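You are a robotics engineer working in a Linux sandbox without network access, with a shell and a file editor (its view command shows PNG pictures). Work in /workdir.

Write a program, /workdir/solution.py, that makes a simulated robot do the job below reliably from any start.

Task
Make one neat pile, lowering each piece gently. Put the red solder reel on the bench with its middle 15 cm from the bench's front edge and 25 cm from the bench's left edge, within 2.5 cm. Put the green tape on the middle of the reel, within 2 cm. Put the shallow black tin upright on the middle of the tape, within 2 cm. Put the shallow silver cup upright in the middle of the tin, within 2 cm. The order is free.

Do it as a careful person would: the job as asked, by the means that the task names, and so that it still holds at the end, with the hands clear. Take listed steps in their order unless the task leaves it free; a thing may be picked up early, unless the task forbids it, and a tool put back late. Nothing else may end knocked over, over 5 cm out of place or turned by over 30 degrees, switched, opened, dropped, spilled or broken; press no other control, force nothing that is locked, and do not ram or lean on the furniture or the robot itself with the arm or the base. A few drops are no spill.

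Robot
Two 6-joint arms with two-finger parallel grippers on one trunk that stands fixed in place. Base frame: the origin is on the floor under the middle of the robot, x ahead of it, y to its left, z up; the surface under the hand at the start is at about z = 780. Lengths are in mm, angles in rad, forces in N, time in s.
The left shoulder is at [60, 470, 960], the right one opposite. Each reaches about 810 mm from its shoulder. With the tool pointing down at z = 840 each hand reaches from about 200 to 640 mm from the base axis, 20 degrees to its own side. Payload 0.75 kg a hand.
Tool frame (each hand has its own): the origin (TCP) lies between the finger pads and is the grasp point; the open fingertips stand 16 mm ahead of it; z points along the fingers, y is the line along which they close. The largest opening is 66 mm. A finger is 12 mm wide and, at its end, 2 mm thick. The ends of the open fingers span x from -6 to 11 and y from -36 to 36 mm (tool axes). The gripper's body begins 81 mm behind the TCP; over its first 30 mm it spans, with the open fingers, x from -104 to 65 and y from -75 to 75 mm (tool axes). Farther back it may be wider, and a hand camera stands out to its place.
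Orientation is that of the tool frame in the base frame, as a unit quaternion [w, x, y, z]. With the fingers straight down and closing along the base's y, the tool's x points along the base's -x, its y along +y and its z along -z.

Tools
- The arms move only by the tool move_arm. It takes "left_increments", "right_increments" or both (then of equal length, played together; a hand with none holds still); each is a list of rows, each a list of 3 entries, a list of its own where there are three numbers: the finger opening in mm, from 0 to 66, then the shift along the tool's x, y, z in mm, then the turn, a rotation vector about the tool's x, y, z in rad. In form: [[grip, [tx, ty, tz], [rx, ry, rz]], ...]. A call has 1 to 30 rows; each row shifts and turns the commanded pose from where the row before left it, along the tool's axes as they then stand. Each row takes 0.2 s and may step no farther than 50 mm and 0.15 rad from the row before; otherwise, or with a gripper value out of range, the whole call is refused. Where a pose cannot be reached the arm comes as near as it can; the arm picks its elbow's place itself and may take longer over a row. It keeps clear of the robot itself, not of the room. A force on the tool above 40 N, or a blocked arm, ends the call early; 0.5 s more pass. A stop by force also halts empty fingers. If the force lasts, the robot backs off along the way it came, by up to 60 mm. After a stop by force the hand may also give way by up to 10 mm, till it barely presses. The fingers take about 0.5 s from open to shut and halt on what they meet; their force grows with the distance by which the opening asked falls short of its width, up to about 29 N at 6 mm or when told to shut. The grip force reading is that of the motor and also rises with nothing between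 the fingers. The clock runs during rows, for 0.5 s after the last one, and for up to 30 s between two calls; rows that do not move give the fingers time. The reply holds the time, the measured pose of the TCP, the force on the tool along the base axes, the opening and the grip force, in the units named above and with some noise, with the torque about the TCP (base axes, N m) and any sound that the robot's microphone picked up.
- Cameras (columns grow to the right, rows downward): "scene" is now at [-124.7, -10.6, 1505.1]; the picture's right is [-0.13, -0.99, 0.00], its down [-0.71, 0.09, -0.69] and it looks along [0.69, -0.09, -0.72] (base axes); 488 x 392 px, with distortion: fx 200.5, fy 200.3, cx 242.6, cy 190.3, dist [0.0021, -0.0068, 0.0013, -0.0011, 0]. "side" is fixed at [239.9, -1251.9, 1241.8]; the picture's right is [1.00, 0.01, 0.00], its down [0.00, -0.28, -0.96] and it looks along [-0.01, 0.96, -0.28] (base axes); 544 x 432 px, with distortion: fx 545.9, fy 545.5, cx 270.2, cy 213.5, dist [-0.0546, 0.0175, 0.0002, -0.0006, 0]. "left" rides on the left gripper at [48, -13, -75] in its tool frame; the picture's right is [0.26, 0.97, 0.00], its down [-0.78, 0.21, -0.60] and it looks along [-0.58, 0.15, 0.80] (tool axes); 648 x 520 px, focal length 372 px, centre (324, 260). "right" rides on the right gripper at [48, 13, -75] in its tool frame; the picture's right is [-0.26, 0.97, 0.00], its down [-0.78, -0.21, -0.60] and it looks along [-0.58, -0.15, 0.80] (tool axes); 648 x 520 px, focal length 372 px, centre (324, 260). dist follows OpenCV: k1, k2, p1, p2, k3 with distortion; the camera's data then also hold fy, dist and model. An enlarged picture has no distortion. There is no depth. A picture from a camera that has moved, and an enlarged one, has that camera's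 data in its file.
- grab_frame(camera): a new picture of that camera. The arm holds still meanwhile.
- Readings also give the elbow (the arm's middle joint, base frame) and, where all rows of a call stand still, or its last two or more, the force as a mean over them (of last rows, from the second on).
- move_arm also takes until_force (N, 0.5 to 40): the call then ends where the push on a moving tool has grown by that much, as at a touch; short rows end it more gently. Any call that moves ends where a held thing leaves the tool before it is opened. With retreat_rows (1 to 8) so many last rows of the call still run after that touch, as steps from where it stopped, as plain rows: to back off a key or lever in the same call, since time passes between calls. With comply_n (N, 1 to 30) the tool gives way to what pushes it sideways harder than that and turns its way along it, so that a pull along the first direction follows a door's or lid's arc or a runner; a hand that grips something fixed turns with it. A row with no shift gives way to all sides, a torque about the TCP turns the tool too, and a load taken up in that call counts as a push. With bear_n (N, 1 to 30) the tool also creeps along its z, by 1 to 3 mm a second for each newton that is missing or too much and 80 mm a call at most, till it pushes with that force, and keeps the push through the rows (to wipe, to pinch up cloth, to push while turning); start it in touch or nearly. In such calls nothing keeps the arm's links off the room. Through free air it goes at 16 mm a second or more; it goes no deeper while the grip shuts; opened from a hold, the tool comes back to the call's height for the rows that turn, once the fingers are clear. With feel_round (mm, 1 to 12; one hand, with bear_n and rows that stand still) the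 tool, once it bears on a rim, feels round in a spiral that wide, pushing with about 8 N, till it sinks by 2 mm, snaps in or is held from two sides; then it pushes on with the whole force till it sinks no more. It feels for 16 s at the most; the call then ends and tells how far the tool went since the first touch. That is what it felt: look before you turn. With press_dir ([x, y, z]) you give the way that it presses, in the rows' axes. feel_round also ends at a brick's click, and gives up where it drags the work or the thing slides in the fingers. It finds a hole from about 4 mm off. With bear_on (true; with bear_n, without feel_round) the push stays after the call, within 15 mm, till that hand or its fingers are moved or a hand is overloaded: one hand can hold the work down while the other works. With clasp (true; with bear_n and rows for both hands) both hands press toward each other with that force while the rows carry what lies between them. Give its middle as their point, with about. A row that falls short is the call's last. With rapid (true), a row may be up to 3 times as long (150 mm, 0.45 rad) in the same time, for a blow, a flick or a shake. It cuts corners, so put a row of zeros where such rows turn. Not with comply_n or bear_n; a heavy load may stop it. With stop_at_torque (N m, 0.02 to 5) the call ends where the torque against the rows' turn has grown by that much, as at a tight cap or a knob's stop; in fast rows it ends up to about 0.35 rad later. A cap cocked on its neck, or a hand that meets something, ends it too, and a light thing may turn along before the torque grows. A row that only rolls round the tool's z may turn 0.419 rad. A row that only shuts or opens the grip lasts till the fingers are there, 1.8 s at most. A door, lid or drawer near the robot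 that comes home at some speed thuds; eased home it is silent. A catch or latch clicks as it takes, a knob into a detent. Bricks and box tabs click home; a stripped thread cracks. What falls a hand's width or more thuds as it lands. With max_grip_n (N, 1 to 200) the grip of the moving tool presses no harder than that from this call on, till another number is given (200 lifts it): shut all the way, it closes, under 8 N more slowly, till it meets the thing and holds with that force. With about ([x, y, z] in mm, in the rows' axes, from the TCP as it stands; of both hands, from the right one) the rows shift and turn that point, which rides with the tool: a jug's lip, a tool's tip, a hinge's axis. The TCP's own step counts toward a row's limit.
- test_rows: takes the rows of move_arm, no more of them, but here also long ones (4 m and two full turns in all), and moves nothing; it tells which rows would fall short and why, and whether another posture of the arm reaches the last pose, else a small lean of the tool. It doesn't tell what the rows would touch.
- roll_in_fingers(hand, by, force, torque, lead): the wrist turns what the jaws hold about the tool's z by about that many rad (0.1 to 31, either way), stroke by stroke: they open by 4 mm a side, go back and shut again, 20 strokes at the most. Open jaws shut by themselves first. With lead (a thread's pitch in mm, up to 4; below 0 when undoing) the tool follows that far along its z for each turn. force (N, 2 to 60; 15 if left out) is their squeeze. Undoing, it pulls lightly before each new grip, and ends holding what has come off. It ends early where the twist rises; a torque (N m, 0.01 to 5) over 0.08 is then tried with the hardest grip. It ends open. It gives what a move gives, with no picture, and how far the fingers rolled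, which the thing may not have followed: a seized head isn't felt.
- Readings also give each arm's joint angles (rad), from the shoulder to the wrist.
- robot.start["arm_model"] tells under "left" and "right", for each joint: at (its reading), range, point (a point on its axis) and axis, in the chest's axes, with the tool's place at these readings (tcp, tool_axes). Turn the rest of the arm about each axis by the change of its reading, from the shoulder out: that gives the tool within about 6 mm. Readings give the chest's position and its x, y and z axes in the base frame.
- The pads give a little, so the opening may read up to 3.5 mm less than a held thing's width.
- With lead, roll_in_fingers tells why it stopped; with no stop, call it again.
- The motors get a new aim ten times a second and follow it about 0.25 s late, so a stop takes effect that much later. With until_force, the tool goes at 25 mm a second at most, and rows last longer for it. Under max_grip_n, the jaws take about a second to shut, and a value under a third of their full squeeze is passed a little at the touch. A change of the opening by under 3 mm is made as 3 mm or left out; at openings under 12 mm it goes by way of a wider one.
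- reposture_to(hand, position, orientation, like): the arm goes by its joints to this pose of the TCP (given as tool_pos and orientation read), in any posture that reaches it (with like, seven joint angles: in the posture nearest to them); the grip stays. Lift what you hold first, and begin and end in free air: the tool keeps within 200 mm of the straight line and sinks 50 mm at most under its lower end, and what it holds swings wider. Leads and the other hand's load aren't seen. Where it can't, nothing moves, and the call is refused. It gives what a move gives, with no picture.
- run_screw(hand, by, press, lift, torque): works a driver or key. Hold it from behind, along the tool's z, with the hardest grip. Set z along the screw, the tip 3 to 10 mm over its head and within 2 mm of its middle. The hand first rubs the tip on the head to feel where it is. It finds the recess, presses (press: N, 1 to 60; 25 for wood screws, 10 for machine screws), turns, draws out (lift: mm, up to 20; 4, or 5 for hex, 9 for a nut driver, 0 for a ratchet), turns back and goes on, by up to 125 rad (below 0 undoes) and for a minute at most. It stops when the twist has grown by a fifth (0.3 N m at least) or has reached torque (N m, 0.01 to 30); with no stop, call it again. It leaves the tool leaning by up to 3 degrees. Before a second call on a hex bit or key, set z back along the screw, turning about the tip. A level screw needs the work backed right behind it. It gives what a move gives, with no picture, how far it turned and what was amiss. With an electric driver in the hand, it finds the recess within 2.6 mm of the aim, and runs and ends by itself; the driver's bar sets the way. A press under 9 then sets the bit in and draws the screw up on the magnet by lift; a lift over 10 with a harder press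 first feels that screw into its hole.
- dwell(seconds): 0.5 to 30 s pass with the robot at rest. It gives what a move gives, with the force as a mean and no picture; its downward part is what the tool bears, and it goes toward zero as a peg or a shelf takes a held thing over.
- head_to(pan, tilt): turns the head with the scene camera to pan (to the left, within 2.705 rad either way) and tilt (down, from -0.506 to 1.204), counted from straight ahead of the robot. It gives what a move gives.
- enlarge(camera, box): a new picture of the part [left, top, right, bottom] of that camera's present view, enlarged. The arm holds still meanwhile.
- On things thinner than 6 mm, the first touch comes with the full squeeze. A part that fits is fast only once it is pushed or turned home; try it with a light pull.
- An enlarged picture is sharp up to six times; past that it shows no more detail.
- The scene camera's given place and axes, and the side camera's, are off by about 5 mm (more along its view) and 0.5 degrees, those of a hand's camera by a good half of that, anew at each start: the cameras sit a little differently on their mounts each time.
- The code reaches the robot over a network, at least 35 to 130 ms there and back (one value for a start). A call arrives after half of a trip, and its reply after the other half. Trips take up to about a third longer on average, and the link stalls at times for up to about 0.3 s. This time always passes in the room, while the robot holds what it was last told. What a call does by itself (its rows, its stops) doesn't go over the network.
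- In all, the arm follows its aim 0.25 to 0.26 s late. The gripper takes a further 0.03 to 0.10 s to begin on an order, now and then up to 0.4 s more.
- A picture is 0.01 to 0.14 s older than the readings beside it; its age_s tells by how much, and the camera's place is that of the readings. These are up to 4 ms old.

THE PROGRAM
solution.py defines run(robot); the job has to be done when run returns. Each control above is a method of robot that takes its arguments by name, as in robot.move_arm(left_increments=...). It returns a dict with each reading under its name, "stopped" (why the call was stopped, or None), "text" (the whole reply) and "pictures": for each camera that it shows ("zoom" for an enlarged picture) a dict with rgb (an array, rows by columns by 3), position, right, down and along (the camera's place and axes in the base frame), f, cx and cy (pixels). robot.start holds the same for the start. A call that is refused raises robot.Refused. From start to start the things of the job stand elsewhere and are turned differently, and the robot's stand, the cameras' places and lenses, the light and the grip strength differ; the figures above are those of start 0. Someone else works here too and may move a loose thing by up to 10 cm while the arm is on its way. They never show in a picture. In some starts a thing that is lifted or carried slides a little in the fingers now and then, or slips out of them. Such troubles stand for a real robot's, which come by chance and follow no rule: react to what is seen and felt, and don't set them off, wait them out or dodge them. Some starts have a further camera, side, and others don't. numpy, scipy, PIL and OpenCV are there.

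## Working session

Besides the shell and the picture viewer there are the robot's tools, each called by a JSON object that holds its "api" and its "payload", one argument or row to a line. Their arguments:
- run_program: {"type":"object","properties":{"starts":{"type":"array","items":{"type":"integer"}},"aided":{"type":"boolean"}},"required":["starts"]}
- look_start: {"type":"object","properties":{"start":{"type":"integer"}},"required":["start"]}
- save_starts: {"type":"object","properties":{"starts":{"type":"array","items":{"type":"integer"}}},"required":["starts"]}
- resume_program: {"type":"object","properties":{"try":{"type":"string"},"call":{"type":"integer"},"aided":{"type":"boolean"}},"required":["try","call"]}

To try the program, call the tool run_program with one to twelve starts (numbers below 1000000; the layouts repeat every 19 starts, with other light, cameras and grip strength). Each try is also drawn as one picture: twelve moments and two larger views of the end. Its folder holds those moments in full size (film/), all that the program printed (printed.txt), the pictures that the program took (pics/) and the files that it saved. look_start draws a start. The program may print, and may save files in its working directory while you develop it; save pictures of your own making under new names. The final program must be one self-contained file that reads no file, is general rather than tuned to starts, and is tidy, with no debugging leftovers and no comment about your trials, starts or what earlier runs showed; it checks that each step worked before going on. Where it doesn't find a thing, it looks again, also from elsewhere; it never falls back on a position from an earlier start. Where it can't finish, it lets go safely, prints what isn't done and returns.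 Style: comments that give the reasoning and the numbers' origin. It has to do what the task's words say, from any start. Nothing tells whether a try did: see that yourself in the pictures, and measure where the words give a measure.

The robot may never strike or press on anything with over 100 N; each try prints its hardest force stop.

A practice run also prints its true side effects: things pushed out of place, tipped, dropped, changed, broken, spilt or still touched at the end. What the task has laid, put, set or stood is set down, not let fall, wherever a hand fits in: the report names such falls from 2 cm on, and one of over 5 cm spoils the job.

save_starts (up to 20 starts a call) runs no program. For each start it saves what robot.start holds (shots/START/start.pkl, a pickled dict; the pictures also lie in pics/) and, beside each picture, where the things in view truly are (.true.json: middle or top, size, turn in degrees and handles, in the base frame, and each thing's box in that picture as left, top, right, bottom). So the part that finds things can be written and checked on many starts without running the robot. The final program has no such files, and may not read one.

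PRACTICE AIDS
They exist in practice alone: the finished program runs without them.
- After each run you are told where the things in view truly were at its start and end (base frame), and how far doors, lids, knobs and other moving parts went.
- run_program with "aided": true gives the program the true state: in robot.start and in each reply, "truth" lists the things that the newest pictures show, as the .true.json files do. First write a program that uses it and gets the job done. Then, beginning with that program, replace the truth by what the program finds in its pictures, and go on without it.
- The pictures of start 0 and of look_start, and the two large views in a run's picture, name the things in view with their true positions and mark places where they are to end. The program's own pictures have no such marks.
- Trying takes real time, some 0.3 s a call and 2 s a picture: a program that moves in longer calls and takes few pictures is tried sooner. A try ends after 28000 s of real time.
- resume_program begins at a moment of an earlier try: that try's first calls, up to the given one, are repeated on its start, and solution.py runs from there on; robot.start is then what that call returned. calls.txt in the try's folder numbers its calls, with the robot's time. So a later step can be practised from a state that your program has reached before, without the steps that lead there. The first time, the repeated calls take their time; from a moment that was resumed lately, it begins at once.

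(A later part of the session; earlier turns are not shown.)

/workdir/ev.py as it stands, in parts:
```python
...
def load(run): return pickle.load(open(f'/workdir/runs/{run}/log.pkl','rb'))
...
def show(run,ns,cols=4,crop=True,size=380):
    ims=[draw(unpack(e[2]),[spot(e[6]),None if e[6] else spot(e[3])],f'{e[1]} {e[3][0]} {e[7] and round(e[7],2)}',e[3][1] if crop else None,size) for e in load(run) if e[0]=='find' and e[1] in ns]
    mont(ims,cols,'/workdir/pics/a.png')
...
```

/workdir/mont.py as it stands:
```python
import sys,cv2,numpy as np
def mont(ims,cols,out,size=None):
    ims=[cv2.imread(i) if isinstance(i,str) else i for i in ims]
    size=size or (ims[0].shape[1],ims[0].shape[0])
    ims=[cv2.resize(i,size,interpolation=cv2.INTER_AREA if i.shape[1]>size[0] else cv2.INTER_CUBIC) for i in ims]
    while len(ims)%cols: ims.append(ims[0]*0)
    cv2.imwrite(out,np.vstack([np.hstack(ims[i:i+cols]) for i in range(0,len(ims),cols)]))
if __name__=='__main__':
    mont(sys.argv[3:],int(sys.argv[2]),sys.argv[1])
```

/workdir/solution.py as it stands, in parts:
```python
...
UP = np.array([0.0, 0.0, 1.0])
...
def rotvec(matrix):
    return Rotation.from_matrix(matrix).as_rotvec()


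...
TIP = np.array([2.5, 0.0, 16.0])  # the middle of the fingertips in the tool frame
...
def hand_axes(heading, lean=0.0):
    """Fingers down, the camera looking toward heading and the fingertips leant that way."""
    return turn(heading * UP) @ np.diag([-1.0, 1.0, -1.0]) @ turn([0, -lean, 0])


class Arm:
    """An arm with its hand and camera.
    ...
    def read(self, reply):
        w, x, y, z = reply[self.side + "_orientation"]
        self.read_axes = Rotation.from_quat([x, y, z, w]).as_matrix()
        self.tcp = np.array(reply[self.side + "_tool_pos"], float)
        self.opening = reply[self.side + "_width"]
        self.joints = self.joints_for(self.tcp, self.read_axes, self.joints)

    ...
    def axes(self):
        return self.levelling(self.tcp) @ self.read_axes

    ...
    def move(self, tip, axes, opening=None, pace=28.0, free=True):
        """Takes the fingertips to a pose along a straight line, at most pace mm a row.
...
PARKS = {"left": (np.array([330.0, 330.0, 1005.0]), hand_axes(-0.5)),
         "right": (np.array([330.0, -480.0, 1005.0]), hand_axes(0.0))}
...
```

{"api": "run_program", "payload": {
  "starts": [0,2,3,4,5,6,7,8],
  "aided": true
}}

```text
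start 0: the program ran to its end; ended at 258 s after 175 calls; force stops 0; side effects: none; picture: runs/006_start0/film.png
truly, at the start (base frame, mm): reel of solder wire middle [356.0, 24.0, 794.0], turned 8.0 degrees; bench front strip top [315.0, -600.0, 780.0], turned -90.0 degrees; insulating tape middle [244.0, 44.0, 789.0], turned -100.0 degrees; black parts tin middle [340.0, -335.0, 791.0], turned -73.0 degrees; tip cleaner cup middle [238.0, -255.0, 791.0], turned 58.0 degrees; sponge middle [460.0, 90.0, 796.0]; pliers middle [497.0, -339.0, 788.0], turned -106.0 degrees; green penlight cell middle [490.0, -520.0, 787.0], turned -66.0 degrees; flux brush middle [585.0, -350.0, 788.0], turned -77.0 degrees; dusting brush middle [487.0, -110.0, 788.0], turned -89.0 degrees; desk fan vanes middle [728.0, -400.0, 1045.0], turned to 0.0 degrees (shut 0.0, open 180.0); white penlight cell middle [498.0, -582.0, 787.0], turned -138.0 degrees; cross screwdriver middle [575.0, -565.0, 795.0], turned -107.0 degrees; desk fan speed dial middle [700.0, -400.0, 827.0], turned to 0.0 degrees (shut 0.0, open 120.0); mug middle [625.0, 105.0, 827.0], turned 110.0 degrees; block battery middle [635.0, -215.0, 804.0], turned -55.0 degrees
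truly, at the end (base frame, mm): reel of solder wire middle [363.0, -71.0, 794.0], turned 1.0 degrees; bench front strip top [315.0, -600.0, 780.0], turned -90.0 degrees; insulating tape middle [353.0, -79.0, 817.0], turned -120.0 degrees; black parts tin middle [352.0, -74.0, 838.0], turned -49.0 degrees; tip cleaner cup middle [353.0, -75.0, 842.0], turned 58.0 degrees; green penlight cell middle [490.0, -520.0, 787.0], turned -66.0 degrees; white penlight cell middle [498.0, -582.0, 787.0], turned -138.0 degrees; pliers middle [497.0, -339.0, 788.0], turned -106.0 degrees; cross screwdriver middle [575.0, -565.0, 795.0], turned -107.0 degrees; sponge middle [460.0, 90.0, 796.0]; flux brush middle [585.0, -350.0, 788.0], turned -77.0 degrees; desk fan vanes middle [728.0, -400.0, 1045.0], turned to 0.0 degrees (shut 0.0, open 180.0); green timing board middle [530.0, -760.0, 785.0], turned -90.0 degrees; desk fan speed dial middle [700.0, -400.0, 827.0], turned to 0.0 degrees (shut 0.0, open 120.0); mug middle [625.0, 105.0, 827.0], turned 110.0 degrees
truly, parts that move: desk fan vanes turns from 0 (shut) to 180 (open) degrees: 0 at the start, 0 to 0 on the way, 0 at the end; desk fan speed dial turns from 0 (shut) to 120 (open) degrees: 0 at the start, 0 to 0 on the way, 0 at the end; top drawer chest drawer slides from 0 (shut) to 315 (open) mm: 0 at the start, 0 to 0 on the way, 0 at the end; second drawer chest drawer slides from 0 (shut) to 315 (open) mm: 0 at the start, 0 to 0 on the way, 0 at the end
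The pile stands.

start 2: the program ran to its end; ended at 228 s after 159 calls; force stops 0; side effects: none; picture: runs/006_start2/film.png
truly, at the start (base frame, mm): reel of solder wire middle [377.0, 110.0, 794.0], turned -90.0 degrees; bench front strip top [315.0, -500.0, 780.0], turned -90.0 degrees; insulating tape middle [284.0, 144.0, 789.0], turned 57.0 degrees; black parts tin middle [357.0, -184.0, 791.0], turned -130.0 degrees; tip cleaner cup middle [251.0, -126.0, 791.0], turned -63.0 degrees; sponge middle [460.0, 190.0, 796.0]; pliers middle [497.0, -239.0, 788.0], turned -106.0 degrees; dusting brush middle [487.0, -10.0, 788.0], turned -89.0 degrees; flux brush middle [585.0, -250.0, 788.0], turned -77.0 degrees; mug middle [625.0, 205.0, 827.0], turned 110.0 degrees; blown glass fuse middle [620.0, 50.0, 783.0], turned -50.0 degrees; block battery middle [635.0, -115.0, 804.0], turned -55.0 degrees; glass fuse middle [616.0, 0.0, 783.0], turned -70.0 degrees; ceramic fuse middle [612.0, -50.0, 783.0], turned -90.0 degrees; bulged brown capacitor middle [648.0, 94.0, 789.0], turned -130.0 degrees; green penlight cell middle [490.0, -420.0, 787.0], turned -66.0 degrees
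truly, at the end (base frame, mm): reel of solder wire middle [358.0, 5.0, 794.0], turned -100.0 degrees; bench front strip top [315.0, -500.0, 780.0], turned -90.0 degrees; insulating tape middle [353.0, 17.0, 817.0], turned 50.0 degrees; black parts tin middle [356.0, 20.0, 838.0], turned -113.0 degrees; tip cleaner cup middle [355.0, 19.0, 842.0], turned -66.0 degrees; white penlight cell middle [498.0, -482.0, 787.0], turned -138.0 degrees; green penlight cell middle [490.0, -420.0, 787.0], turned -66.0 degrees; sponge middle [460.0, 190.0, 796.0]; cross screwdriver middle [575.0, -465.0, 795.0], turned -107.0 degrees; green timing board middle [530.0, -660.0, 785.0], turned -90.0 degrees; pliers middle [497.0, -239.0, 788.0], turned -106.0 degrees; mug middle [625.0, 205.0, 827.0], turned 110.0 degrees; cement resistor middle [500.0, -770.0, 784.0], turned -20.0 degrees; flux brush middle [585.0, -250.0, 788.0], turned -77.0 degrees; desk fan vanes middle [728.0, -300.0, 1045.0], turned to 0.0 degrees (shut 0.0, open 180.0); dusting brush middle [487.0, -10.0, 788.0], turned -89.0 degrees
truly, parts that move: desk fan vanes turns from 0 (shut) to 180 (open) degrees: 0 at the start, 0 to 0 on the way, 0 at the end; third third small parts cabinet drawer slides from 0 (shut) to 125 (open) mm: 0 at the start, 0 to 0 on the way, 0 at the end; second third small parts cabinet drawer slides from 0 (shut) to 125 (open) mm: 0 at the start, 0 to 0 on the way, 0 at the end; bottom third small parts cabinet drawer slides from 0 (shut) to 125 (open) mm: 0 at the start, 0 to 0 on the way, 0 at the end; third second small parts cabinet drawer slides from 0 (shut) to 125 (open) mm: 0 at the start, 0 to 0 on the way, 0 at the end; second second small parts cabinet drawer slides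 from 0 (shut) to 125 (open) mm: 0 at the start, 0 to 0 on the way, 0 at the end
Looking again, because the tape is not where it was seen.
Looking again, because the tin is not in the fingers.
Looking again, because the right arm stopped: stopped in row 4 (right hand): the held thing left the tool; the commanded pose is now the measured one.
The pile stands.

start 3: the program ran to its end; ended at 279 s after 192 calls; force stops 0; side effects: none; picture: runs/006_start3/film.png
truly, at the start (base frame, mm): reel of solder wire middle [427.0, 60.0, 794.0], turned -90.0 degrees; bench front strip top [365.0, -550.0, 780.0], turned -90.0 degrees; insulating tape middle [297.0, 94.0, 789.0], turned 147.0 degrees; black parts tin middle [439.0, -221.0, 791.0], turned 10.0 degrees; tip cleaner cup middle [337.0, -264.0, 791.0], turned 3.0 degrees; pliers middle [547.0, -289.0, 788.0], turned -106.0 degrees; sponge middle [510.0, 140.0, 796.0]; dusting brush middle [537.0, -60.0, 788.0], turned -89.0 degrees; flux brush middle [635.0, -300.0, 788.0], turned -77.0 degrees; block battery middle [685.0, -165.0, 804.0], turned -55.0 degrees; green penlight cell middle [540.0, -470.0, 787.0], turned -66.0 degrees; ceramic fuse middle [662.0, -100.0, 783.0], turned -90.0 degrees; blown glass fuse middle [670.0, 0.0, 783.0], turned -50.0 degrees; glass fuse middle [666.0, -50.0, 783.0], turned -70.0 degrees; big black capacitor middle [702.0, -94.0, 791.0], turned -70.0 degrees; mug middle [675.0, 155.0, 827.0], turned 110.0 degrees
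truly, at the end (base frame, mm): reel of solder wire middle [411.0, -41.0, 794.0], turned -98.0 degrees; bench front strip top [365.0, -550.0, 780.0], turned -90.0 degrees; insulating tape middle [405.0, -28.0, 817.0], turned 139.0 degrees; black parts tin middle [404.0, -27.0, 838.0], turned 23.0 degrees; tip cleaner cup middle [406.0, -28.0, 842.0], turned 14.0 degrees; green penlight cell middle [540.0, -470.0, 787.0], turned -66.0 degrees; white penlight cell middle [548.0, -532.0, 787.0], turned -138.0 degrees; sponge middle [510.0, 140.0, 796.0]; pliers middle [547.0, -289.0, 788.0], turned -106.0 degrees; cross screwdriver middle [625.0, -515.0, 795.0], turned -107.0 degrees; green timing board middle [580.0, -710.0, 785.0], turned -90.0 degrees; flux brush middle [635.0, -300.0, 788.0], turned -77.0 degrees; mug middle [675.0, 155.0, 827.0], turned 110.0 degrees
truly, parts that move: desk fan vanes turns from 0 (shut) to 180 (open) degrees: 0 at the start, 0 to 0 on the way, 0 at the end; desk fan speed dial turns from 0 (shut) to 120 (open) degrees: 0 at the start, 0 to 0 on the way, 0 at the end; top drawer chest drawer slides from 0 (shut) to 315 (open) mm: 0 at the start, 0 to 0 on the way, 0 at the end; second drawer chest drawer slides from 0 (shut) to 315 (open) mm: 0 at the start, 0 to 0 on the way, 0 at the end
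Looking again, because the tape is not where it was seen.
The pile stands.

start 4: the program ran to its end; ended at 278 s after 184 calls; force stops 0; side effects: none; picture: runs/006_start4/film.png
truly, at the start (base frame, mm): reel of solder wire middle [377.0, 60.0, 794.0], turned -90.0 degrees; bench front strip top [315.0, -550.0, 780.0], turned -90.0 degrees; insulating tape middle [273.0, 115.0, 789.0], turned 52.0 degrees; black parts tin middle [370.0, -207.0, 791.0], turned 22.0 degrees; tip cleaner cup middle [265.0, -102.0, 791.0], turned 92.0 degrees; sponge middle [460.0, 140.0, 796.0]; dusting brush middle [487.0, -60.0, 788.0], turned -89.0 degrees; pliers middle [497.0, -289.0, 788.0], turned -106.0 degrees; mug middle [625.0, 155.0, 827.0], turned 110.0 degrees; blown glass fuse middle [620.0, 0.0, 783.0], turned -50.0 degrees
truly, at the end (base frame, mm): reel of solder wire middle [357.0, -42.0, 794.0], turned -98.0 degrees; bench front strip top [315.0, -550.0, 780.0], turned -90.0 degrees; insulating tape middle [353.0, -32.0, 817.0], turned 52.0 degrees; black parts tin middle [353.0, -29.0, 838.0], turned 31.0 degrees; tip cleaner cup middle [354.0, -29.0, 842.0], turned 84.0 degrees; green penlight cell middle [490.0, -470.0, 787.0], turned -66.0 degrees; white penlight cell middle [498.0, -532.0, 787.0], turned -138.0 degrees; sponge middle [460.0, 140.0, 796.0]; cross screwdriver middle [575.0, -515.0, 795.0], turned -107.0 degrees; pliers middle [497.0, -289.0, 788.0], turned -106.0 degrees; green timing board middle [530.0, -710.0, 785.0], turned -90.0 degrees; flux brush middle [585.0, -300.0, 788.0], turned -77.0 degrees; mug middle [625.0, 155.0, 827.0], turned 110.0 degrees; desk fan vanes middle [728.0, -350.0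, 1045.0], turned to 0.0 degrees (shut 0.0, open 180.0); desk fan speed dial middle [700.0, -350.0, 827.0], turned to 0.0 degrees (shut 0.0, open 120.0); cement resistor middle [500.0, -820.0, 784.0], turned -20.0 degrees
truly, parts that move: desk fan vanes turns from 0 (shut) to 180 (open) degrees: 0 at the start, 0 to 0 on the way, 0 at the end; desk fan speed dial turns from 0 (shut) to 120 (open) degrees: 0 at the start, 0 to 0 on the way, 0 at the end
Looking again, because the right arm stopped: stopped in row 6 (right hand): the held thing left the tool; the commanded pose is now the measured one.
The pile stands.

start 5: the program ran to its end; ended at 256 s after 176 calls; force stops 0; side effects: none; picture: runs/006_start5/film.png
truly, at the start (base frame, mm): reel of solder wire middle [446.0, -54.0, 794.0], turned 170.0 degrees; bench front strip top [365.0, -600.0, 780.0], turned -90.0 degrees; insulating tape middle [322.0, 66.0, 789.0], turned -29.0 degrees; black parts tin middle [386.0, -179.0, 791.0], turned -104.0 degrees; tip cleaner cup middle [336.0, -286.0, 791.0], turned 58.0 degrees; pliers middle [547.0, -339.0, 788.0], turned -106.0 degrees; sponge middle [510.0, 90.0, 796.0]; flux brush middle [635.0, -350.0, 788.0], turned -77.0 degrees; dusting brush middle [537.0, -110.0, 788.0], turned -89.0 degrees; green penlight cell middle [540.0, -520.0, 787.0], turned -66.0 degrees; block battery middle [685.0, -215.0, 804.0], turned -55.0 degrees; desk fan vanes middle [778.0, -400.0, 1045.0], turned to 0.0 degrees (shut 0.0, open 180.0); ceramic fuse middle [662.0, -150.0, 783.0], turned -90.0 degrees; white penlight cell middle [548.0, -582.0, 787.0], turned -138.0 degrees; desk fan speed dial middle [750.0, -400.0, 827.0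], turned to 0.0 degrees (shut 0.0, open 120.0); mug middle [675.0, 105.0, 827.0], turned 110.0 degrees
truly, at the end (base frame, mm): reel of solder wire middle [395.0, -88.0, 794.0], turned 171.0 degrees; bench front strip top [365.0, -600.0, 780.0], turned -90.0 degrees; insulating tape middle [409.0, -80.0, 817.0], turned -70.0 degrees; black parts tin middle [403.0, -71.0, 838.0], turned -118.0 degrees; tip cleaner cup middle [404.0, -72.0, 842.0], turned 63.0 degrees; green penlight cell middle [540.0, -520.0, 787.0], turned -66.0 degrees; white penlight cell middle [548.0, -582.0, 787.0], turned -138.0 degrees; pliers middle [547.0, -339.0, 788.0], turned -106.0 degrees; sponge middle [510.0, 90.0, 796.0]; cross screwdriver middle [625.0, -565.0, 795.0], turned -107.0 degrees; flux brush middle [635.0, -350.0, 788.0], turned -77.0 degrees; green timing board middle [580.0, -760.0, 785.0], turned -90.0 degrees
truly, parts that move: desk fan vanes turns from 0 (shut) to 180 (open) degrees: 0 at the start, 0 to 0 on the way, 0 at the end; desk fan speed dial turns from 0 (shut) to 120 (open) degrees: 0 at the start, 0 to 0 on the way, 0 at the end; top drawer chest drawer slides from 0 (shut) to 315 (open) mm: 0 at the start, 0 to 0 on the way, 0 at the end; second drawer chest drawer slides from 0 (shut) to 315 (open) mm: 0 at the start, 0 to 0 on the way, 0 at the end
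The pile stands.

start 6: the program ran to its end; ended at 254 s after 179 calls; force stops 0; side effects: none; picture: runs/006_start6/film.png
truly, at the start (base frame, mm): reel of solder wire middle [399.0, 52.0, 794.0], turned 107.0 degrees; bench front strip top [365.0, -550.0, 780.0], turned -90.0 degrees; insulating tape middle [294.0, 102.0, 789.0], turned -10.0 degrees; black parts tin middle [448.0, -173.0, 791.0], turned -84.0 degrees; tip cleaner cup middle [315.0, -189.0, 791.0], turned 1.0 degrees; sponge middle [510.0, 140.0, 796.0]; pliers middle [547.0, -289.0, 788.0], turned -106.0 degrees; dusting brush middle [537.0, -60.0, 788.0], turned -89.0 degrees; flux brush middle [635.0, -300.0, 788.0], turned -77.0 degrees; green penlight cell middle [540.0, -470.0, 787.0], turned -66.0 degrees; mug middle [675.0, 155.0, 827.0], turned 110.0 degrees; block battery middle [685.0, -165.0, 804.0], turned -55.0 degrees; ceramic fuse middle [662.0, -100.0, 783.0], turned -90.0 degrees; blown glass fuse middle [670.0, 0.0, 783.0], turned -50.0 degrees; white penlight cell middle [548.0, -532.0, 787.0], turned -138.0 degrees; desk fan vanes middle [778.0, -350.0, 1045.0], turned to 0.0 degrees (shut 0.0, open 180.0)
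truly, at the end (base frame, mm): reel of solder wire middle [394.0, -26.0, 794.0], turned 100.0 degrees; bench front strip top [365.0, -550.0, 780.0], turned -90.0 degrees; insulating tape middle [401.0, -33.0, 817.0], turned -8.0 degrees; black parts tin middle [401.0, -32.0, 838.0], turned -72.0 degrees; tip cleaner cup middle [403.0, -33.0, 842.0], turned 5.0 degrees; green penlight cell middle [540.0, -470.0, 787.0], turned -66.0 degrees; white penlight cell middle [548.0, -532.0, 787.0], turned -138.0 degrees; sponge middle [510.0, 140.0, 796.0]; pliers middle [547.0, -289.0, 788.0], turned -106.0 degrees; cross screwdriver middle [625.0, -515.0, 795.0], turned -107.0 degrees; green timing board middle [580.0, -710.0, 785.0], turned -90.0 degrees; flux brush middle [635.0, -300.0, 788.0], turned -77.0 degrees; mug middle [675.0, 155.0, 827.0], turned 110.0 degrees
truly, parts that move: desk fan vanes turns from 0 (shut) to 180 (open) degrees: 0 at the start, 0 to 0 on the way, 0 at the end; top drawer chest drawer slides from 0 (shut) to 315 (open) mm: 0 at the start, 0 to 0 on the way, 0 at the end
Looking again, because the reel is not where it was seen.
The pile stands.

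start 7: the program ran to its end; ended at 254 s after 165 calls; force stops 0; side effects: none; picture: runs/006_start7/film.png
truly, at the start (base frame, mm): reel of solder wire middle [377.0, 10.0, 794.0], turned -90.0 degrees; bench front strip top [315.0, -600.0, 780.0], turned -90.0 degrees; insulating tape middle [266.0, 43.0, 789.0], turned 123.0 degrees; black parts tin middle [313.0, -265.0, 791.0], turned 163.0 degrees; tip cleaner cup middle [243.0, -136.0, 791.0], turned -178.0 degrees; pliers middle [497.0, -339.0, 788.0], turned -106.0 degrees; dusting brush middle [487.0, -110.0, 788.0], turned -89.0 degrees; flux brush middle [585.0, -350.0, 788.0], turned -77.0 degrees; sponge middle [460.0, 90.0, 796.0]; green penlight cell middle [490.0, -520.0, 787.0], turned -66.0 degrees; block battery middle [635.0, -215.0, 804.0], turned -55.0 degrees; ceramic fuse middle [612.0, -150.0, 783.0], turned -90.0 degrees; desk fan vanes middle [728.0, -400.0, 1045.0], turned to 0.0 degrees (shut 0.0, open 180.0); big black capacitor middle [652.0, -144.0, 791.0], turned -70.0 degrees; glass fuse middle [616.0, -100.0, 783.0], turned -70.0 degrees; white penlight cell middle [498.0, -582.0, 787.0], turned -138.0 degrees
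truly, at the end (base frame, mm): reel of solder wire middle [358.0, -91.0, 794.0], turned -97.0 degrees; bench front strip top [315.0, -600.0, 780.0], turned -90.0 degrees; insulating tape middle [350.0, -82.0, 817.0], turned 107.0 degrees; black parts tin middle [348.0, -80.0, 838.0], turned 177.0 degrees; tip cleaner cup middle [349.0, -81.0, 842.0], turned 173.0 degrees; green penlight cell middle [490.0, -520.0, 787.0], turned -66.0 degrees; white penlight cell middle [498.0, -582.0, 787.0], turned -138.0 degrees; pliers middle [497.0, -339.0, 788.0], turned -106.0 degrees; cross screwdriver middle [575.0, -565.0, 795.0], turned -107.0 degrees; sponge middle [460.0, 90.0, 796.0]; flux brush middle [585.0, -350.0, 788.0], turned -77.0 degrees; desk fan vanes middle [728.0, -400.0, 1045.0], turned to 0.0 degrees (shut 0.0, open 180.0); desk fan speed dial middle [700.0, -400.0, 827.0], turned to 0.0 degrees (shut 0.0, open 120.0); green timing board middle [530.0, -760.0, 785.0], turned -90.0 degrees; mug middle [625.0, 105.0, 827.0], turned 110.0 degrees
truly, parts that move: desk fan vanes turns from 0 (shut) to 180 (open) degrees: 0 at the start, 0 to 0 on the way, 0 at the end; desk fan speed dial turns from 0 (shut) to 120 (open) degrees: 0 at the start, 0 to 0 on the way, 0 at the end; second drawer chest drawer slides from 0 (shut) to 315 (open) mm: 0 at the start, 0 to 0 on the way, 0 at the end; top drawer chest drawer slides from 0 (shut) to 315 (open) mm: 0 at the start, 0 to 0 on the way, 0 at the end
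The pile stands.

start 8: the program ran to its end; ended at 342 s after 240 calls; force stops 0; side effects: none; picture: runs/006_start8/film.png
truly, at the start (base frame, mm): reel of solder wire middle [377.0, 60.0, 794.0], turned -90.0 degrees; bench front strip top [315.0, -550.0, 780.0], turned -90.0 degrees; insulating tape middle [235.0, 3.0, 789.0], turned -93.0 degrees; black parts tin middle [344.0, -287.0, 791.0], turned -24.0 degrees; tip cleaner cup middle [227.0, -164.0, 791.0], turned 95.0 degrees; green penlight cell middle [490.0, -470.0, 787.0], turned -66.0 degrees; sponge middle [460.0, 140.0, 796.0]; pliers middle [497.0, -289.0, 788.0], turned -106.0 degrees; white penlight cell middle [498.0, -532.0, 787.0], turned -138.0 degrees; dusting brush middle [487.0, -60.0, 788.0], turned -89.0 degrees; cross screwdriver middle [575.0, -515.0, 795.0], turned -107.0 degrees; flux brush middle [585.0, -300.0, 788.0], turned -77.0 degrees; desk fan vanes middle [728.0, -350.0, 1045.0], turned to 0.0 degrees (shut 0.0, open 180.0); desk fan speed dial middle [700.0, -350.0, 827.0], turned to 0.0 degrees (shut 0.0, open 120.0); mug middle [625.0, 155.0, 827.0], turned 110.0 degrees; blown glass fuse middle [620.0, 0.0, 783.0], turned -50.0 degrees
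truly, at the end (base frame, mm): reel of solder wire middle [353.0, -44.0, 794.0], turned -98.0 degrees; bench front strip top [315.0, -550.0, 780.0], turned -90.0 degrees; insulating tape middle [347.0, -32.0, 817.0], turned -107.0 degrees; black parts tin middle [346.0, -33.0, 838.0], turned 4.0 degrees; tip cleaner cup middle [227.0, -164.0, 791.0], turned 95.0 degrees; desk fan vanes middle [728.0, -350.0, 1045.0], turned to 0.0 degrees (shut 0.0, open 180.0); sponge middle [460.0, 140.0, 796.0]; flux remover spray trigger middle [780.0, -679.0, 960.0], turned to -0.0 degrees (shut 0.0, open 20.0); mug middle [625.0, 155.0, 827.0], turned 110.0 degrees; cross screwdriver middle [575.0, -515.0, 795.0], turned -107.0 degrees; white penlight cell middle [498.0, -532.0, 787.0], turned -138.0 degrees; green penlight cell middle [490.0, -470.0, 787.0], turned -66.0 degrees; desk fan middle [770.0, -350.0, 979.0], turned -90.0 degrees; yellow parts bin middle [765.0, -570.0, 842.0], turned -90.0 degrees; desk fan speed dial middle [700.0, -350.0, 827.0], turned to 0.0 degrees (shut 0.0, open 120.0); flux remover spray middle [780.0, -710.0, 892.0], turned -90.0 degrees
truly, parts that move: desk fan vanes turns from 0 (shut) to 180 (open) degrees: 0 at the start, 0 to 0 on the way, 0 at the end; desk fan speed dial turns from 0 (shut) to 120 (open) degrees: 0 at the start, 0 to 0 on the way, 0 at the end; top drawer chest drawer slides from 0 (shut) to 315 (open) mm: 0 at the start, 0 to 0 on the way, 0 at the end; second drawer chest drawer slides from 0 (shut) to 315 (open) mm: 0 at the start, 0 to 0 on the way, 0 at the end; flux remover spray trigger turns from 0 (shut) to 20 (open) degrees: -0 at the start, -0 to -0 on the way, -0 at the end
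Looking again, because the cup is not in the fingers.
Looking again, because the cup is not in the fingers.
Looking again, because the cup is not in the fingers.
Looking again, because the cup is not where it was seen.
Looking again, because the cup is not where it was seen.
Looking again, because the cup is not where it was seen.
```

```bash
cd /workdir; for s in 2 4; do echo "== $s"; grep -B7 -A7 -E "SETBACK" runs/006_start$s/notes.txt | grep -v settle | cut -c1-150; done; echo == 8; grep -A22 -m1 "MOVE cup" runs/006_start8/notes.txt | grep -v settle| cut -c1-150; grep -h -E "goal|cpu|front" runs/006_*/notes.txt | cut -c1-140
```

```text
== 2
[59|85s] survey reel [351.7  24.3 808. ] dz -1 tilt 0 on None true [352.6  16.4 780. ]
[59|85s] survey tape [282.9 151.  799. ] dz 0 tilt 0 on None true [284. 144. 780.]
[59|85s] survey tin [ 356.9 -174.6  802. ] dz -2 tilt 0 on None true [ 357. -184.  780.]
[59|85s] survey cup [ 251.3 -117.5  802. ] dz -1 tilt 0 on None true [ 251. -126.  780.]
[60|85s] MOVE tape left lean 0.0 side 1 cost 0.0
[62|90s]   sight [0.5 2.1 0.8] tilt 0.2
[64|92s]      find tape None
[64|92s] SETBACK the tape is not where it was seen
[69|97s]      find tape None
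[72|97s] survey reel [351.7  24.3 808. ] dz -1 tilt 0 on None true [352.6  16.4 780. ]
[72|97s] survey tape [263.7 198.6 799. ] dz 0 tilt 0 on None true [265. 192. 780.]
[72|97s] survey tin [ 356.9 -174.6  802. ] dz -3 tilt 0 on None true [ 357. -184.  780.]
[72|97s] survey cup [ 251.3 -117.6  802. ] dz -1 tilt 0 on None true [ 251. -126.  780.]
[72|97s] MOVE tape left lean 0.0 side 1 cost 0.0
[74|102s]   sight [1.1 3.  0.7] tilt 0.0
--
[115|162s]   shut 2.0 [  0.2 -35.9   1.1]
[117|164s]   held [  0.1 -35.1   2.3] [ -3.1  -1.2 -57.2] 2.0 true [ 356. -181.  794.]
[120|170s]   held [  0.  -34.8   2. ] [ -2.5  -1.7 -57.2] 2.0 true [418. -14. 841.]
[120|170s]   support [3.2 5.7 1.2] 0.8 true [353.  17. 808.]
[122|174s]      find tin None
[122|174s] SETBACK the tin is not in the fingers
[123|174s]    true [356.  22. 836.] 2.0
[129|183s]      find tin None
[131|183s]      find tin None
[131|183s] survey reel [351.   24.9 808. ] dz -2 tilt 1 on None true [352.6  16.4 780. ]
[131|183s] survey tape [352.5  24.9 827. ] dz -1 tilt 0 on reel true [354.  17. 808.]
[131|183s] survey tin [353.6  28.3 849. ] dz -4 tilt 0 on tape true [355.  20. 827.]
[131|183s] survey cup [ 251.3 -117.6  802. ] dz -3 tilt 0 on None true [ 251. -126.  780.]
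--
[144|203s]   held [ 1.7 29.2  6.1] [ -5.1   0.5 -57.1] 2.3 true [ 250. -124.  797.]
[147|210s]   held [ 2.3 29.3 11.8] [ -2.8   0.6 -57.2] 2.3 true [298.  64. 855.]
[147|210s]   support [-2.2 -4.2 -0.4] 0.8 true [355.  20. 827.]
[150|216s]   held [ 2.2 29.2 11.5] [ -2.8   0.7 -57.2] 2.3 true [353.  18. 859.]
[150|216s]   miss [ 2.7  1.4 -9.3] true [  3.   2. -32.]
[151|218s] !! stopped in row 4 (right hand): the held thing left the tool; the commanded pose is now the measured one {}
[151|218s] SETBACK the right arm stopped: stopped in row 4 (right hand): the held thing left the tool; the commanded pose is now the measured one
[152|218s]    true [355.  19. 831.] 0.0
[157|227s]      find cup None
[159|227s] survey reel [351.   24.8 808. ] dz -2 tilt 1 on None true [352.6  16.4 780. ]
[159|227s] survey tape [352.   25.1 827. ] dz -1 tilt 0 on reel true [353.  17. 808.]
[159|227s] survey tin [355.1  28.7 849. ] dz -17 tilt 2 on tape true [356.  20. 827.]
[159|227s] survey cup [354.7  27.4 852. ] dz -1 tilt 0 on tin true [355.  19. 831.]
[159|227s] cpu 30.39
== 4
[135|204s]   sight [ 0.5  0.  -0.4] tilt 0.4
[137|207s]   sight [-0.   0.2 -0.3] tilt 0.6
[137|207s]   at grasp [  2.2 -29.1   5.3] offset [-6.1 -0.3  0.5]
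[139|210s]   shut 3.3 [  4.3 -29.    6.3]
[140|212s] !! stopped in row 6 (right hand): the held thing left the tool; the commanded pose is now the measured one {}
[140|212s] SETBACK the right arm stopped: stopped in row 6 (right hand): the held thing left the tool; the commanded pose is now the measured one
[141|212s]    true [264. -97. 780.] 0.0
[147|221s] survey reel [353.8 -24.2 808. ] dz 4 tilt 0 on None true [351.2 -30.8 780. ]
[147|221s] survey tape [355.7 -24.8 827. ] dz 2 tilt 0 on reel true [353. -32. 808.]
[147|221s] survey tin [357.9 -23.8 849. ] dz 3 tilt 1 on tape true [355. -31. 827.]
[147|221s] survey cup [266.5 -90.3 802. ] dz 6 tilt 1 on None true [264. -97. 780.]
[148|221s] MOVE cup right lean 0.0 side -1 cost 0.0
[150|228s]   sight [ 0.1 -0.9 -0.1] tilt 1.5
== 8
[125|189s] MOVE cup right lean 0.0 side -1 cost 0.0
[127|197s]   sight [-0.8 -0.4 -0.2] tilt 0.7
[129|199s]   sight [-0.7  1.3  1. ] tilt 0.5
[134|204s]   sight [-0.2  0.3 -0.4] tilt 0.1
[143|215s]   sight [0. 0. 0.] tilt 0.1
[143|215s]   at grasp [ -1.2 -26.3  25.3] offset [10.7 11.7  0.2]
[145|218s]   shut 0.0 [  3.3 -25.9  36.1]
[148|222s]      find cup None
[148|222s] SETBACK the cup is not in the fingers
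[149|222s]    true [ 227. -164.  780.] 0.0
[155|231s]      find tape None
[157|231s]      find tape None
[157|231s] survey reel [336.5 -41.8 808. ] dz 0 tilt 0 on None true [347.2 -32.8 780. ]
[157|231s] survey tape [336.6 -40.8 827. ] dz 0 tilt 0 on reel true [347. -32. 808.]
[157|231s] survey tin [335.3 -41.5 849. ] dz -2 tilt 0 on tape true [346. -33. 827.]
[157|231s] survey cup [ 216.9 -171.   802. ] dz -6 tilt 1 on None true [ 227. -164.  780.]
[157|231s] MOVE cup right lean 0.0 side -1 cost 0.0
[159|238s]   sight [ 1.1 -2.  -0.1] tilt 0.5
[161|240s]   sight [-0.6  1.5 -0. ] tilt 0.6
[19|23s] front cup right (np.float64(32.995776810835025), array([-1.,  0.,  0.])) -201.03
[22|34s] front tape left (np.float64(42.98315390485704), array([-1., -0.,  0.])) -197.04
[28|39s] goal [347.7 -87.2 780. ] [0. 1. 0.] true (350.0, -80.0)
[175|258s] cpu 27.36
[19|24s] front cup right (np.float64(50.868319752202616), array([-1. ,  0.1,  0. ])) -200.52
[22|35s] front tape left (np.float64(82.0), array([-1.,  0.,  0.])) -200.92
[28|41s] goal [350.7  25.  780. ] [0. 1. 0.] true (350.0, 20.0)
[159|227s] cpu 30.39
[19|22s] front tape left (np.float64(44.96404314248053), array([-1., -0.,  0.])) -262.35
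[22|33s] front cup right (np.float64(158.0), array([-1.,  0.,  0.])) -187.58
[30|46s] front reel left (np.float64(162.96740977674116), array([-1., -0.,  0.])) -269.28
[36|51s] goal [415.8 -23.  780. ] [0. 1. 0.] true (400.0, -30.0)
[192|278s] cpu 31.38
[19|25s] front cup right (np.float64(63.98157595880387), array([-1.,  0.,  0.])) -203.2
[22|36s] front tape left (np.float64(70.9858042585805), array([-1.,  0.,  0.])) -205.62
[28|42s] goal [354.4 -22.  780. ] [0. 1. 0.] true (350.0, -30.0)
[184|277s] cpu 28.58
[19|22s] front tape left (np.float64(68.9862041386205), array([-1., -0.,  0.])) -246.63
[22|33s] front cup right (np.float64(84.9320814913521), array([-1.,  0.,  0.])) -239.18
[28|39s] goal [394.9 -78.2 780. ] [-0.  1.  0.] true (400.0, -80.0)
[176|256s] cpu 26.22
[19|22s] front tape left (np.float64(43.931169846280895), array([-1. ,  0.1,  0. ])) -241.3
[22|32s] front cup right (np.float64(63.997952098298754), array([-1., -0.,  0.])) -240.25
[28|39s] goal [390.8 -38.  780. ] [0. 1. 0.] true (400.0, -30.0)
[179|254s] cpu 28.62
[19|24s] front cup right (np.float64(43.99436908111336), array([-1., -0.,  0.])) -198.81
[22|35s] front tape left (np.float64(63.995392497604286), array([-1., -0.,  0.])) -204.78
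[28|41s] goal [353.4 -78.  780. ] [-0.  1.  0.] true (350.0, -80.0)
[165|254s] cpu 26.63
[19|23s] front cup right (np.float64(35.0), array([-1.,  0.,  0.])) -183.32
[22|36s] front tape right (np.float64(34.998880053757134), array([-1.,  0.,  0.])) -190.73
[28|42s] goal [336.7 -40.5 780. ] [0. 1. 0.] true (350.0, -30.0)
[240|342s] cpu 38.39
```

```bash
cd /workdir && sed -n '/125|189s/,/149|222s/p' runs/006_start8/notes.txt | grep settle; python3 - <<'E'
from ev import *
for e in load('006_start8'):
    if e[0]=='call' and 130<=e[1]<=147 and e[2]=='move_arm':
        r=e[4];print(e[1],r['right_tool_pos'],r['right_contact_force'],r['right_joint angles'],[k for k in r if not k.startswith(('left','right')) and k not in('t','text','stopped','truth','chest position','chest axes','head pan, tilt')])
        if e[1] in(138,): print(r['text'][:1500])
show('006_start8',[134,143],crop=False,size=500,cols=2)
E
ls runs/006_start8/film
```

```text
[133|204s]   settle 3 [ 0.3 -3.4  5.1]
[138|209s]   settle 3 [ 1.9 -0.3  1.8]
[142|215s]   settle 3 [ 1.3 -4.8 19. ]
[147|222s]   settle 1 [-0.4 -4.4 -0.9]
130 [203.7, -144.4, 832.3] [-0.3, 2.9, 6.3] [1.173, 0.251, 0.0, 2.066, -0.042, 0.806, 0.108] []
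131 [203.6, -144.8, 832.0] [1.1, 3.8, 4.7] [1.173, 0.251, 0.0, 2.068, -0.042, 0.806, 0.108] []
132 [203.3, -145.0, 831.5] [2.0, 4.3, 2.7] [1.173, 0.251, 0.0, 2.07, -0.042, 0.806, 0.108] []
133 [202.8, -146.8, 831.6] [-1.6, -1.7, 2.7] [1.171, 0.251, 0.0, 2.07, -0.042, 0.813, 0.106] []
135 [204.9, -141.9, 829.9] [-3.3, -10.1, 2.9] [1.173, 0.264, 0.0, 2.058, -0.045, 0.803, 0.117] []
136 [204.2, -143.3, 828.3] [1.2, 4.7, 4.0] [1.173, 0.264, 0.0, 2.065, -0.044, 0.798, 0.113] []
137 [204.1, -143.4, 828.1] [1.3, 3.7, 2.0] [1.173, 0.264, 0.0, 2.065, -0.044, 0.796, 0.113] []
138 [204.2, -143.5, 827.9] [0.4, 4.2, 4.7] [1.173, 0.264, 0.0, 2.066, -0.044, 0.796, 0.113] []
t: 209.1
left_tool_pos: [329.0, 332.3, 1025.5]
left_orientation: [-0.008, 0.246, 0.969, -0.005]
left_contact_force: [1.2, 0.0, -0.2]
left_torque: [0.0, 0.0, 0.03]
left_width: 66.0
left_gripper_force: 0.0
left_joint angles: [0.464, -0.171, 0.0, 1.876, 0.012, 1.45, -0.035]
left_elbow: [67.0, 467.0, 1266.1]
right_tool_pos: [204.2, -143.5, 827.9]
right_orientation: [0.017, -0.517, 0.856, -0.007]
right_contact_force: [0.4, 4.2, 4.7]
right_torque: [-0.29, 0.12, -0.03]
right_width: 25.9
right_gripper_force: 0.0
right_joint angles: [1.173, 0.264, 0.0, 2.066, -0.044, 0.796, 0.113]
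right_elbow: [112.9, -345.0, 1233.9]
right joints allow a turn about the tool's z of: [2.967, -3.142]
chest position: [-0.1, -0.0, 960.0]
chest axes: [[1.0, 0.0, 0.0], [0.0, 1.0, 0.0], [0.0, 0.0, 1.0]]
head pan, tilt: [-0.099, 0.949]
139 [204.1, -143.6, 827.9] [0.6, 2.3, 4.3] [1.173, 0.264, 0.0, 2.066, -0.044, 0.794, 0.113] []
140 [203.8, -146.0, 827.8] [1.6, 2.7, 2.7] [1.173, 0.264, 0.0, 2.066, -0.049, 0.806, 0.113] []
141 [204.1, -146.9, 827.3] [1.9, 5.9, 3.4] [1.173, 0.264, 0.0, 2.07, -0.052, 0.805, 0.119] []
142 [203.6, -147.7, 827.1] [0.5, 3.2, 3.6] [1.171, 0.264, 0.0, 2.07, -0.051, 0.808, 0.115] []
144 [206.1, -144.0, 836.7] [-0.4, -2.4, -9.1] [1.171, 0.251, 0.0, 2.047, -0.052, 0.84, 0.115] []
145 [205.9, -143.6, 837.8] [-1.3, -1.3, -8.0] [1.171, 0.251, 0.0, 2.042, -0.051, 0.848, 0.115] []
146 [211.2, -125.7, 874.8] [-0.9, -0.6, -9.2] [1.169, 0.197, 0.0, 1.969, -0.031, 0.925, 0.091] []
147 [205.7, -148.1, 852.9] [1.8, 7.6, 1.8] [1.159, 0.208, 0.0, 2.044, -0.033, 0.89, 0.106] []
00_0s.png
01_13s.png
02_42s.png
03_62s.png
04_79s.png
05_109s.png
06_131s.png
07_168s.png
08_201s.png
09_238s.png
10_302s.png
11_342s.png
```

View /workdir/start0/pics/000_side.png

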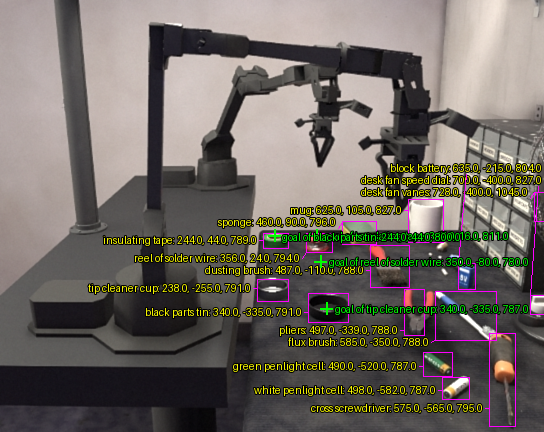

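```bash
cd /workdir && cat > mkprobe.py <<'E'
import sys,glob
s=''.join(l for f in sorted(glob.glob('src/*.py')) for l in open(f) if '#DEV' not in l)
open('solution.py','w').write(s+open(sys.argv[1]).read())
E
cat > p1.py <<'E'

def run(robot):
    np.set_printoptions(suppress=True,precision=1)
    arm=Arm(robot,'right');arm.move(*PARKS['right'])
    def test(tip,axes):
        rows=[];p,R=arm.aim
        for t in (tip+100*UP,tip):
            t=t-axes@TIP;rows.append([26,((t-p)@R).tolist(),rotvec(R.T@axes).tolist()]);p,R=t,axes
        return robot.test_rows(right_increments=rows)
    print(test(np.array([204,-145,790.]),hand_axes(1.07)))
    ok=test(np.array([304,-145,790.]),hand_axes(1.07));print(ok)
    f=open('map.txt','w')
    for z,lean in((790,0),(815,0),(790,.3),(790,-.2)):
      for h in (-.6,0,.5,1.07,1.57,2.1):
        lo,hi=170,298
        while hi-lo>4:
            m=(lo+hi)/2
            if test(np.array([m,-145,z]),hand_axes(h,lean))['text']==ok['text']: hi=m
            else: lo=m
        print(z,lean,h,hi,file=f)
    f.close()
E
python3 mkprobe.py p1.py
```

```text
(no output)
```

{"api": "run_program", "payload": {
  "starts": [8],
  "aided": true
}}

```text
start 8: the program ran to its end; ended at 12 s after 123 calls; force stops 0; side effects: none; picture: runs/007_start8/film.png
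truly, at the start (base frame, mm): reel of solder wire middle [377.0, 60.0, 794.0], turned -90.0 degrees; bench front strip top [315.0, -550.0, 780.0], turned -90.0 degrees; insulating tape middle [235.0, 3.0, 789.0], turned -93.0 degrees; black parts tin middle [344.0, -287.0, 791.0], turned -24.0 degrees; tip cleaner cup middle [227.0, -164.0, 791.0], turned 95.0 degrees; green penlight cell middle [490.0, -470.0, 787.0], turned -66.0 degrees; sponge middle [460.0, 140.0, 796.0]; pliers middle [497.0, -289.0, 788.0], turned -106.0 degrees; white penlight cell middle [498.0, -532.0, 787.0], turned -138.0 degrees; dusting brush middle [487.0, -60.0, 788.0], turned -89.0 degrees; cross screwdriver middle [575.0, -515.0, 795.0], turned -107.0 degrees; flux brush middle [585.0, -300.0, 788.0], turned -77.0 degrees; desk fan vanes middle [728.0, -350.0, 1045.0], turned to 0.0 degrees (shut 0.0, open 180.0); desk fan speed dial middle [700.0, -350.0, 827.0], turned to 0.0 degrees (shut 0.0, open 120.0); mug middle [625.0, 155.0, 827.0], turned 110.0 degrees; blown glass fuse middle [620.0, 0.0, 783.0], turned -50.0 degrees
truly, at the end (base frame, mm): reel of solder wire middle [377.0, 60.0, 794.0], turned -90.0 degrees; bench front strip top [315.0, -550.0, 780.0], turned -90.0 degrees; insulating tape middle [235.0, 3.0, 789.0], turned -93.0 degrees; black parts tin middle [344.0, -287.0, 791.0], turned -24.0 degrees; tip cleaner cup middle [227.0, -164.0, 791.0], turned 95.0 degrees; sponge middle [460.0, 140.0, 796.0]; dusting brush middle [487.0, -60.0, 788.0], turned -89.0 degrees; green penlight cell middle [490.0, -470.0, 787.0], turned -66.0 degrees; white penlight cell middle [498.0, -532.0, 787.0], turned -138.0 degrees; mug middle [625.0, 155.0, 827.0],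 turned 110.0 degrees; cross screwdriver middle [575.0, -515.0, 795.0], turned -107.0 degrees; blown glass fuse middle [620.0, 0.0, 783.0], turned -50.0 degrees; glass fuse middle [616.0, -50.0, 783.0], turned -70.0 degrees; pliers middle [497.0, -289.0, 788.0], turned -106.0 degrees; bulged brown capacitor middle [648.0, 44.0, 789.0], turned -130.0 degrees; ceramic fuse middle [612.0, -100.0, 783.0], turned -90.0 degrees
truly, parts that move: desk fan vanes turns from 0 (shut) to 180 (open) degrees: 0 at the start, 0 to 0 on the way, 0 at the end; desk fan speed dial turns from 0 (shut) to 120 (open) degrees: 0 at the start, 0 to 0 on the way, 0 at the end
', 'every row is in reach': '', 'truth': [{'name': 'reel of solder wire', 'centre': [377.0, 60.0, 794.0], 'size': [76.0, 70.0, 28.0], 'yaw': -90.0, 'tilt': 0, 'foot_top_z': [780.0, 808.0]}, {'name': 'bench front strip', 'top': [315.0, -550.0, 780.0], 'size': [1360.0, 200.0], 'yaw': -90.0}, {'name': 'insulating tape', 'centre': [235.0, 3.0, 789.0], 'size': [62.0, 62.0, 19.0], 'yaw': -93.0, 'tilt': 0, 'foot_top_z': [780.0, 799.0]}, {'name': 'black parts tin', 'centre': [344.0, -287.0, 791.0], 'size': [74.0, 72.0, 22.0], 'yaw': -24.0, 'tilt': 0, 'foot_top_z': [780.0, 802.0]}, {'name': 'tip cleaner cup', 'centre': [227.0, -164.0, 791.0], 'size': [62.0, 62.0, 22.0], 'yaw': 95.0, 'tilt': 0, 'foot_top_z': [780.0, 802.0]}, {'name': 'sponge', 'centre': [460.0, 140.0, 796.0], 'corners': [[497.0, 101.0, 783.0], [482.0, 189.0, 783.0], [423.0, 179.0, 783.0], [438.0, 91.0, 797.0]], 'top_z': 812.0}, {'name': 'dusting brush', 'centre': [487.0, -60.0, 788.0], 'size': [220.0, 51.0, 17.0], 'yaw': -89.0, 'tilt': 0, 'foot_top_z': [780.0, 797.0], 'handles': [[486.0, 4.0, 788.0]]}, {'name': 'green penlight cell', 'centre': [490.0, -470.0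, 787.0], 'size': [50.0, 14.0, 14.0], 'yaw': -66.0, 'tilt': 0, 'foot_top_z': [780.0, 794.0]}, {'name': 'white penlight cell', 'centre': [498.0, -532.0, 787.0], 'size': [50.0, 14.0, 14.0], 'yaw': -138.0, 'tilt': 0, 'foot_top_z': [780.0, 794.0]}, {'name': 'mug', 'centre': [625.0, 155.0, 827.0], 'size': [116.0, 78.0, 95.0], 'yaw': 110.0, 'tilt': 0, 'foot_top_z': [780.0, 875.0], 'handles': [[607.0, 205.0, 835.0]]}, {'name': 'cross screwdriver', 'centre': [575.0, -515.0, 795.0], 'size': [204.0, 34.0, 31.0], 'yaw': -107.0, 'tilt': 0, 'foot_top_z': [780.0, 811.0], 'handles': [[591.0, -461.0, 795.0]]}, {'name': 'blown glass fuse', 'centre': [620.0, 0.0, 783.0], 'size': [32.0, 6.0, 6.0], 'yaw': -50.0, 'tilt': 0, 'foot_top_z': [780.0, 786.0]}, {'name': 'pliers', 'centre': [497.0, -289.0, 788.0], 'size': [173.0, 40.0, 16.0], 'yaw': -106.0, 'tilt': 1, 'foot_top_z': [778.0, 797.0], 'handles': [[516.0, -252.0, 787.0]]}, {'name': 'glass fuse', 'centre': [616.0, -50.0, 783.0], 'size': [32.0, 6.0, 6.0], 'yaw': -70.0, 'tilt': 0, 'foot_top_z': [780.0, 786.0]}, {'name': 'bulged brown capacitor', 'centre': [648.0, 44.0, 789.0], 'size': [34.0, 18.0, 18.0], 'yaw': -130.0, 'tilt': 0, 'foot_top_z': [780.0, 798.0]}, {'name': 'ceramic fuse', 'centre': [612.0, -100.0, 783.0], 'size': [32.0, 6.0, 6.0], 'yaw': -90.0, 'tilt': 0, 'foot_top_z': [780.0, 786.0]}], 'pictures': {}}
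```

```bash
cd /workdir && paste - - - - - - < runs/007_start8/map.txt
```

```text
790 0 -0.6 218.0	790 0 0 190.0	790 0 0.5 214.0	790 0 1.07 230.0	790 0 1.57 230.0	790 0 2.1 230.0
815 0 -0.6 206.0	815 0 0 186.0	815 0 0.5 202.0	815 0 1.07 218.0	815 0 1.57 218.0	815 0 2.1 214.0
790 0.3 -0.6 230.0	790 0.3 0 206.0	790 0.3 0.5 230.0	790 0.3 1.07 238.0	790 0.3 1.57 230.0	790 0.3 2.1 222.0
790 -0.2 -0.6 210.0	790 -0.2 0 182.0	790 -0.2 0.5 206.0	790 -0.2 1.07 222.0	790 -0.2 1.57 230.0	790 -0.2 2.1 234.0
```

```bash
cd /workdir && python3 - <<'E'
import re
for l in open('runs/007_start8/printed.txt'): print(re.sub(r"'truth': .*","",l)[:700])
import numpy as np
from ev import *
from scipy.optimize import least_squares
D=np.loadtxt('runs/007_start8/map.txt')
for z,lean,h,x in D:
    R=hand_axes(h,lean);c=np.array([(a,b,-100) for a in(-45,45) for b in(-75,75)])@R.T
    print(z,lean,h,x,round(x+c[:,0].min()))
E
```

```text
{'stopped': None, 'text': "right hand would fall short: row 2 (row 2: the arm would meet the robot's body; short by 45.0 mm and 0.0 rad; no clear posture reaches the last pose from here)", 'right hand would fall short': "row 2 (row 2: the arm would meet the robot's body; short by 45.0 mm and 0.0 rad; no clear posture reaches the last pose from here)", 

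{'stopped': None, 'text': 'every row is in reach', 'every row is in reach': '', 

790.0 0.0 -0.6 218.0 139
790.0 0.0 0.0 190.0 145
790.0 0.0 0.5 214.0 139
790.0 0.0 1.07 230.0 143
790.0 0.0 1.57 230.0 155
790.0 0.0 2.1 230.0 143
815.0 0.0 -0.6 206.0 127
815.0 0.0 0.0 186.0 141
815.0 0.0 0.5 202.0 127
815.0 0.0 1.07 218.0 131
815.0 0.0 1.57 218.0 143
815.0 0.0 2.1 214.0 127
790.0 0.3 -0.6 230.0 128
790.0 0.3 0.0 206.0 133
790.0 0.3 0.5 230.0 130
790.0 0.3 1.07 238.0 137
790.0 0.3 1.57 230.0 155
790.0 0.3 2.1 222.0 150
790.0 -0.2 -0.6 210.0 148
790.0 -0.2 0.0 182.0 158
790.0 -0.2 0.5 206.0 149
790.0 -0.2 1.07 222.0 145
790.0 -0.2 1.57 230.0 155
790.0 -0.2 2.1 234.0 137
```

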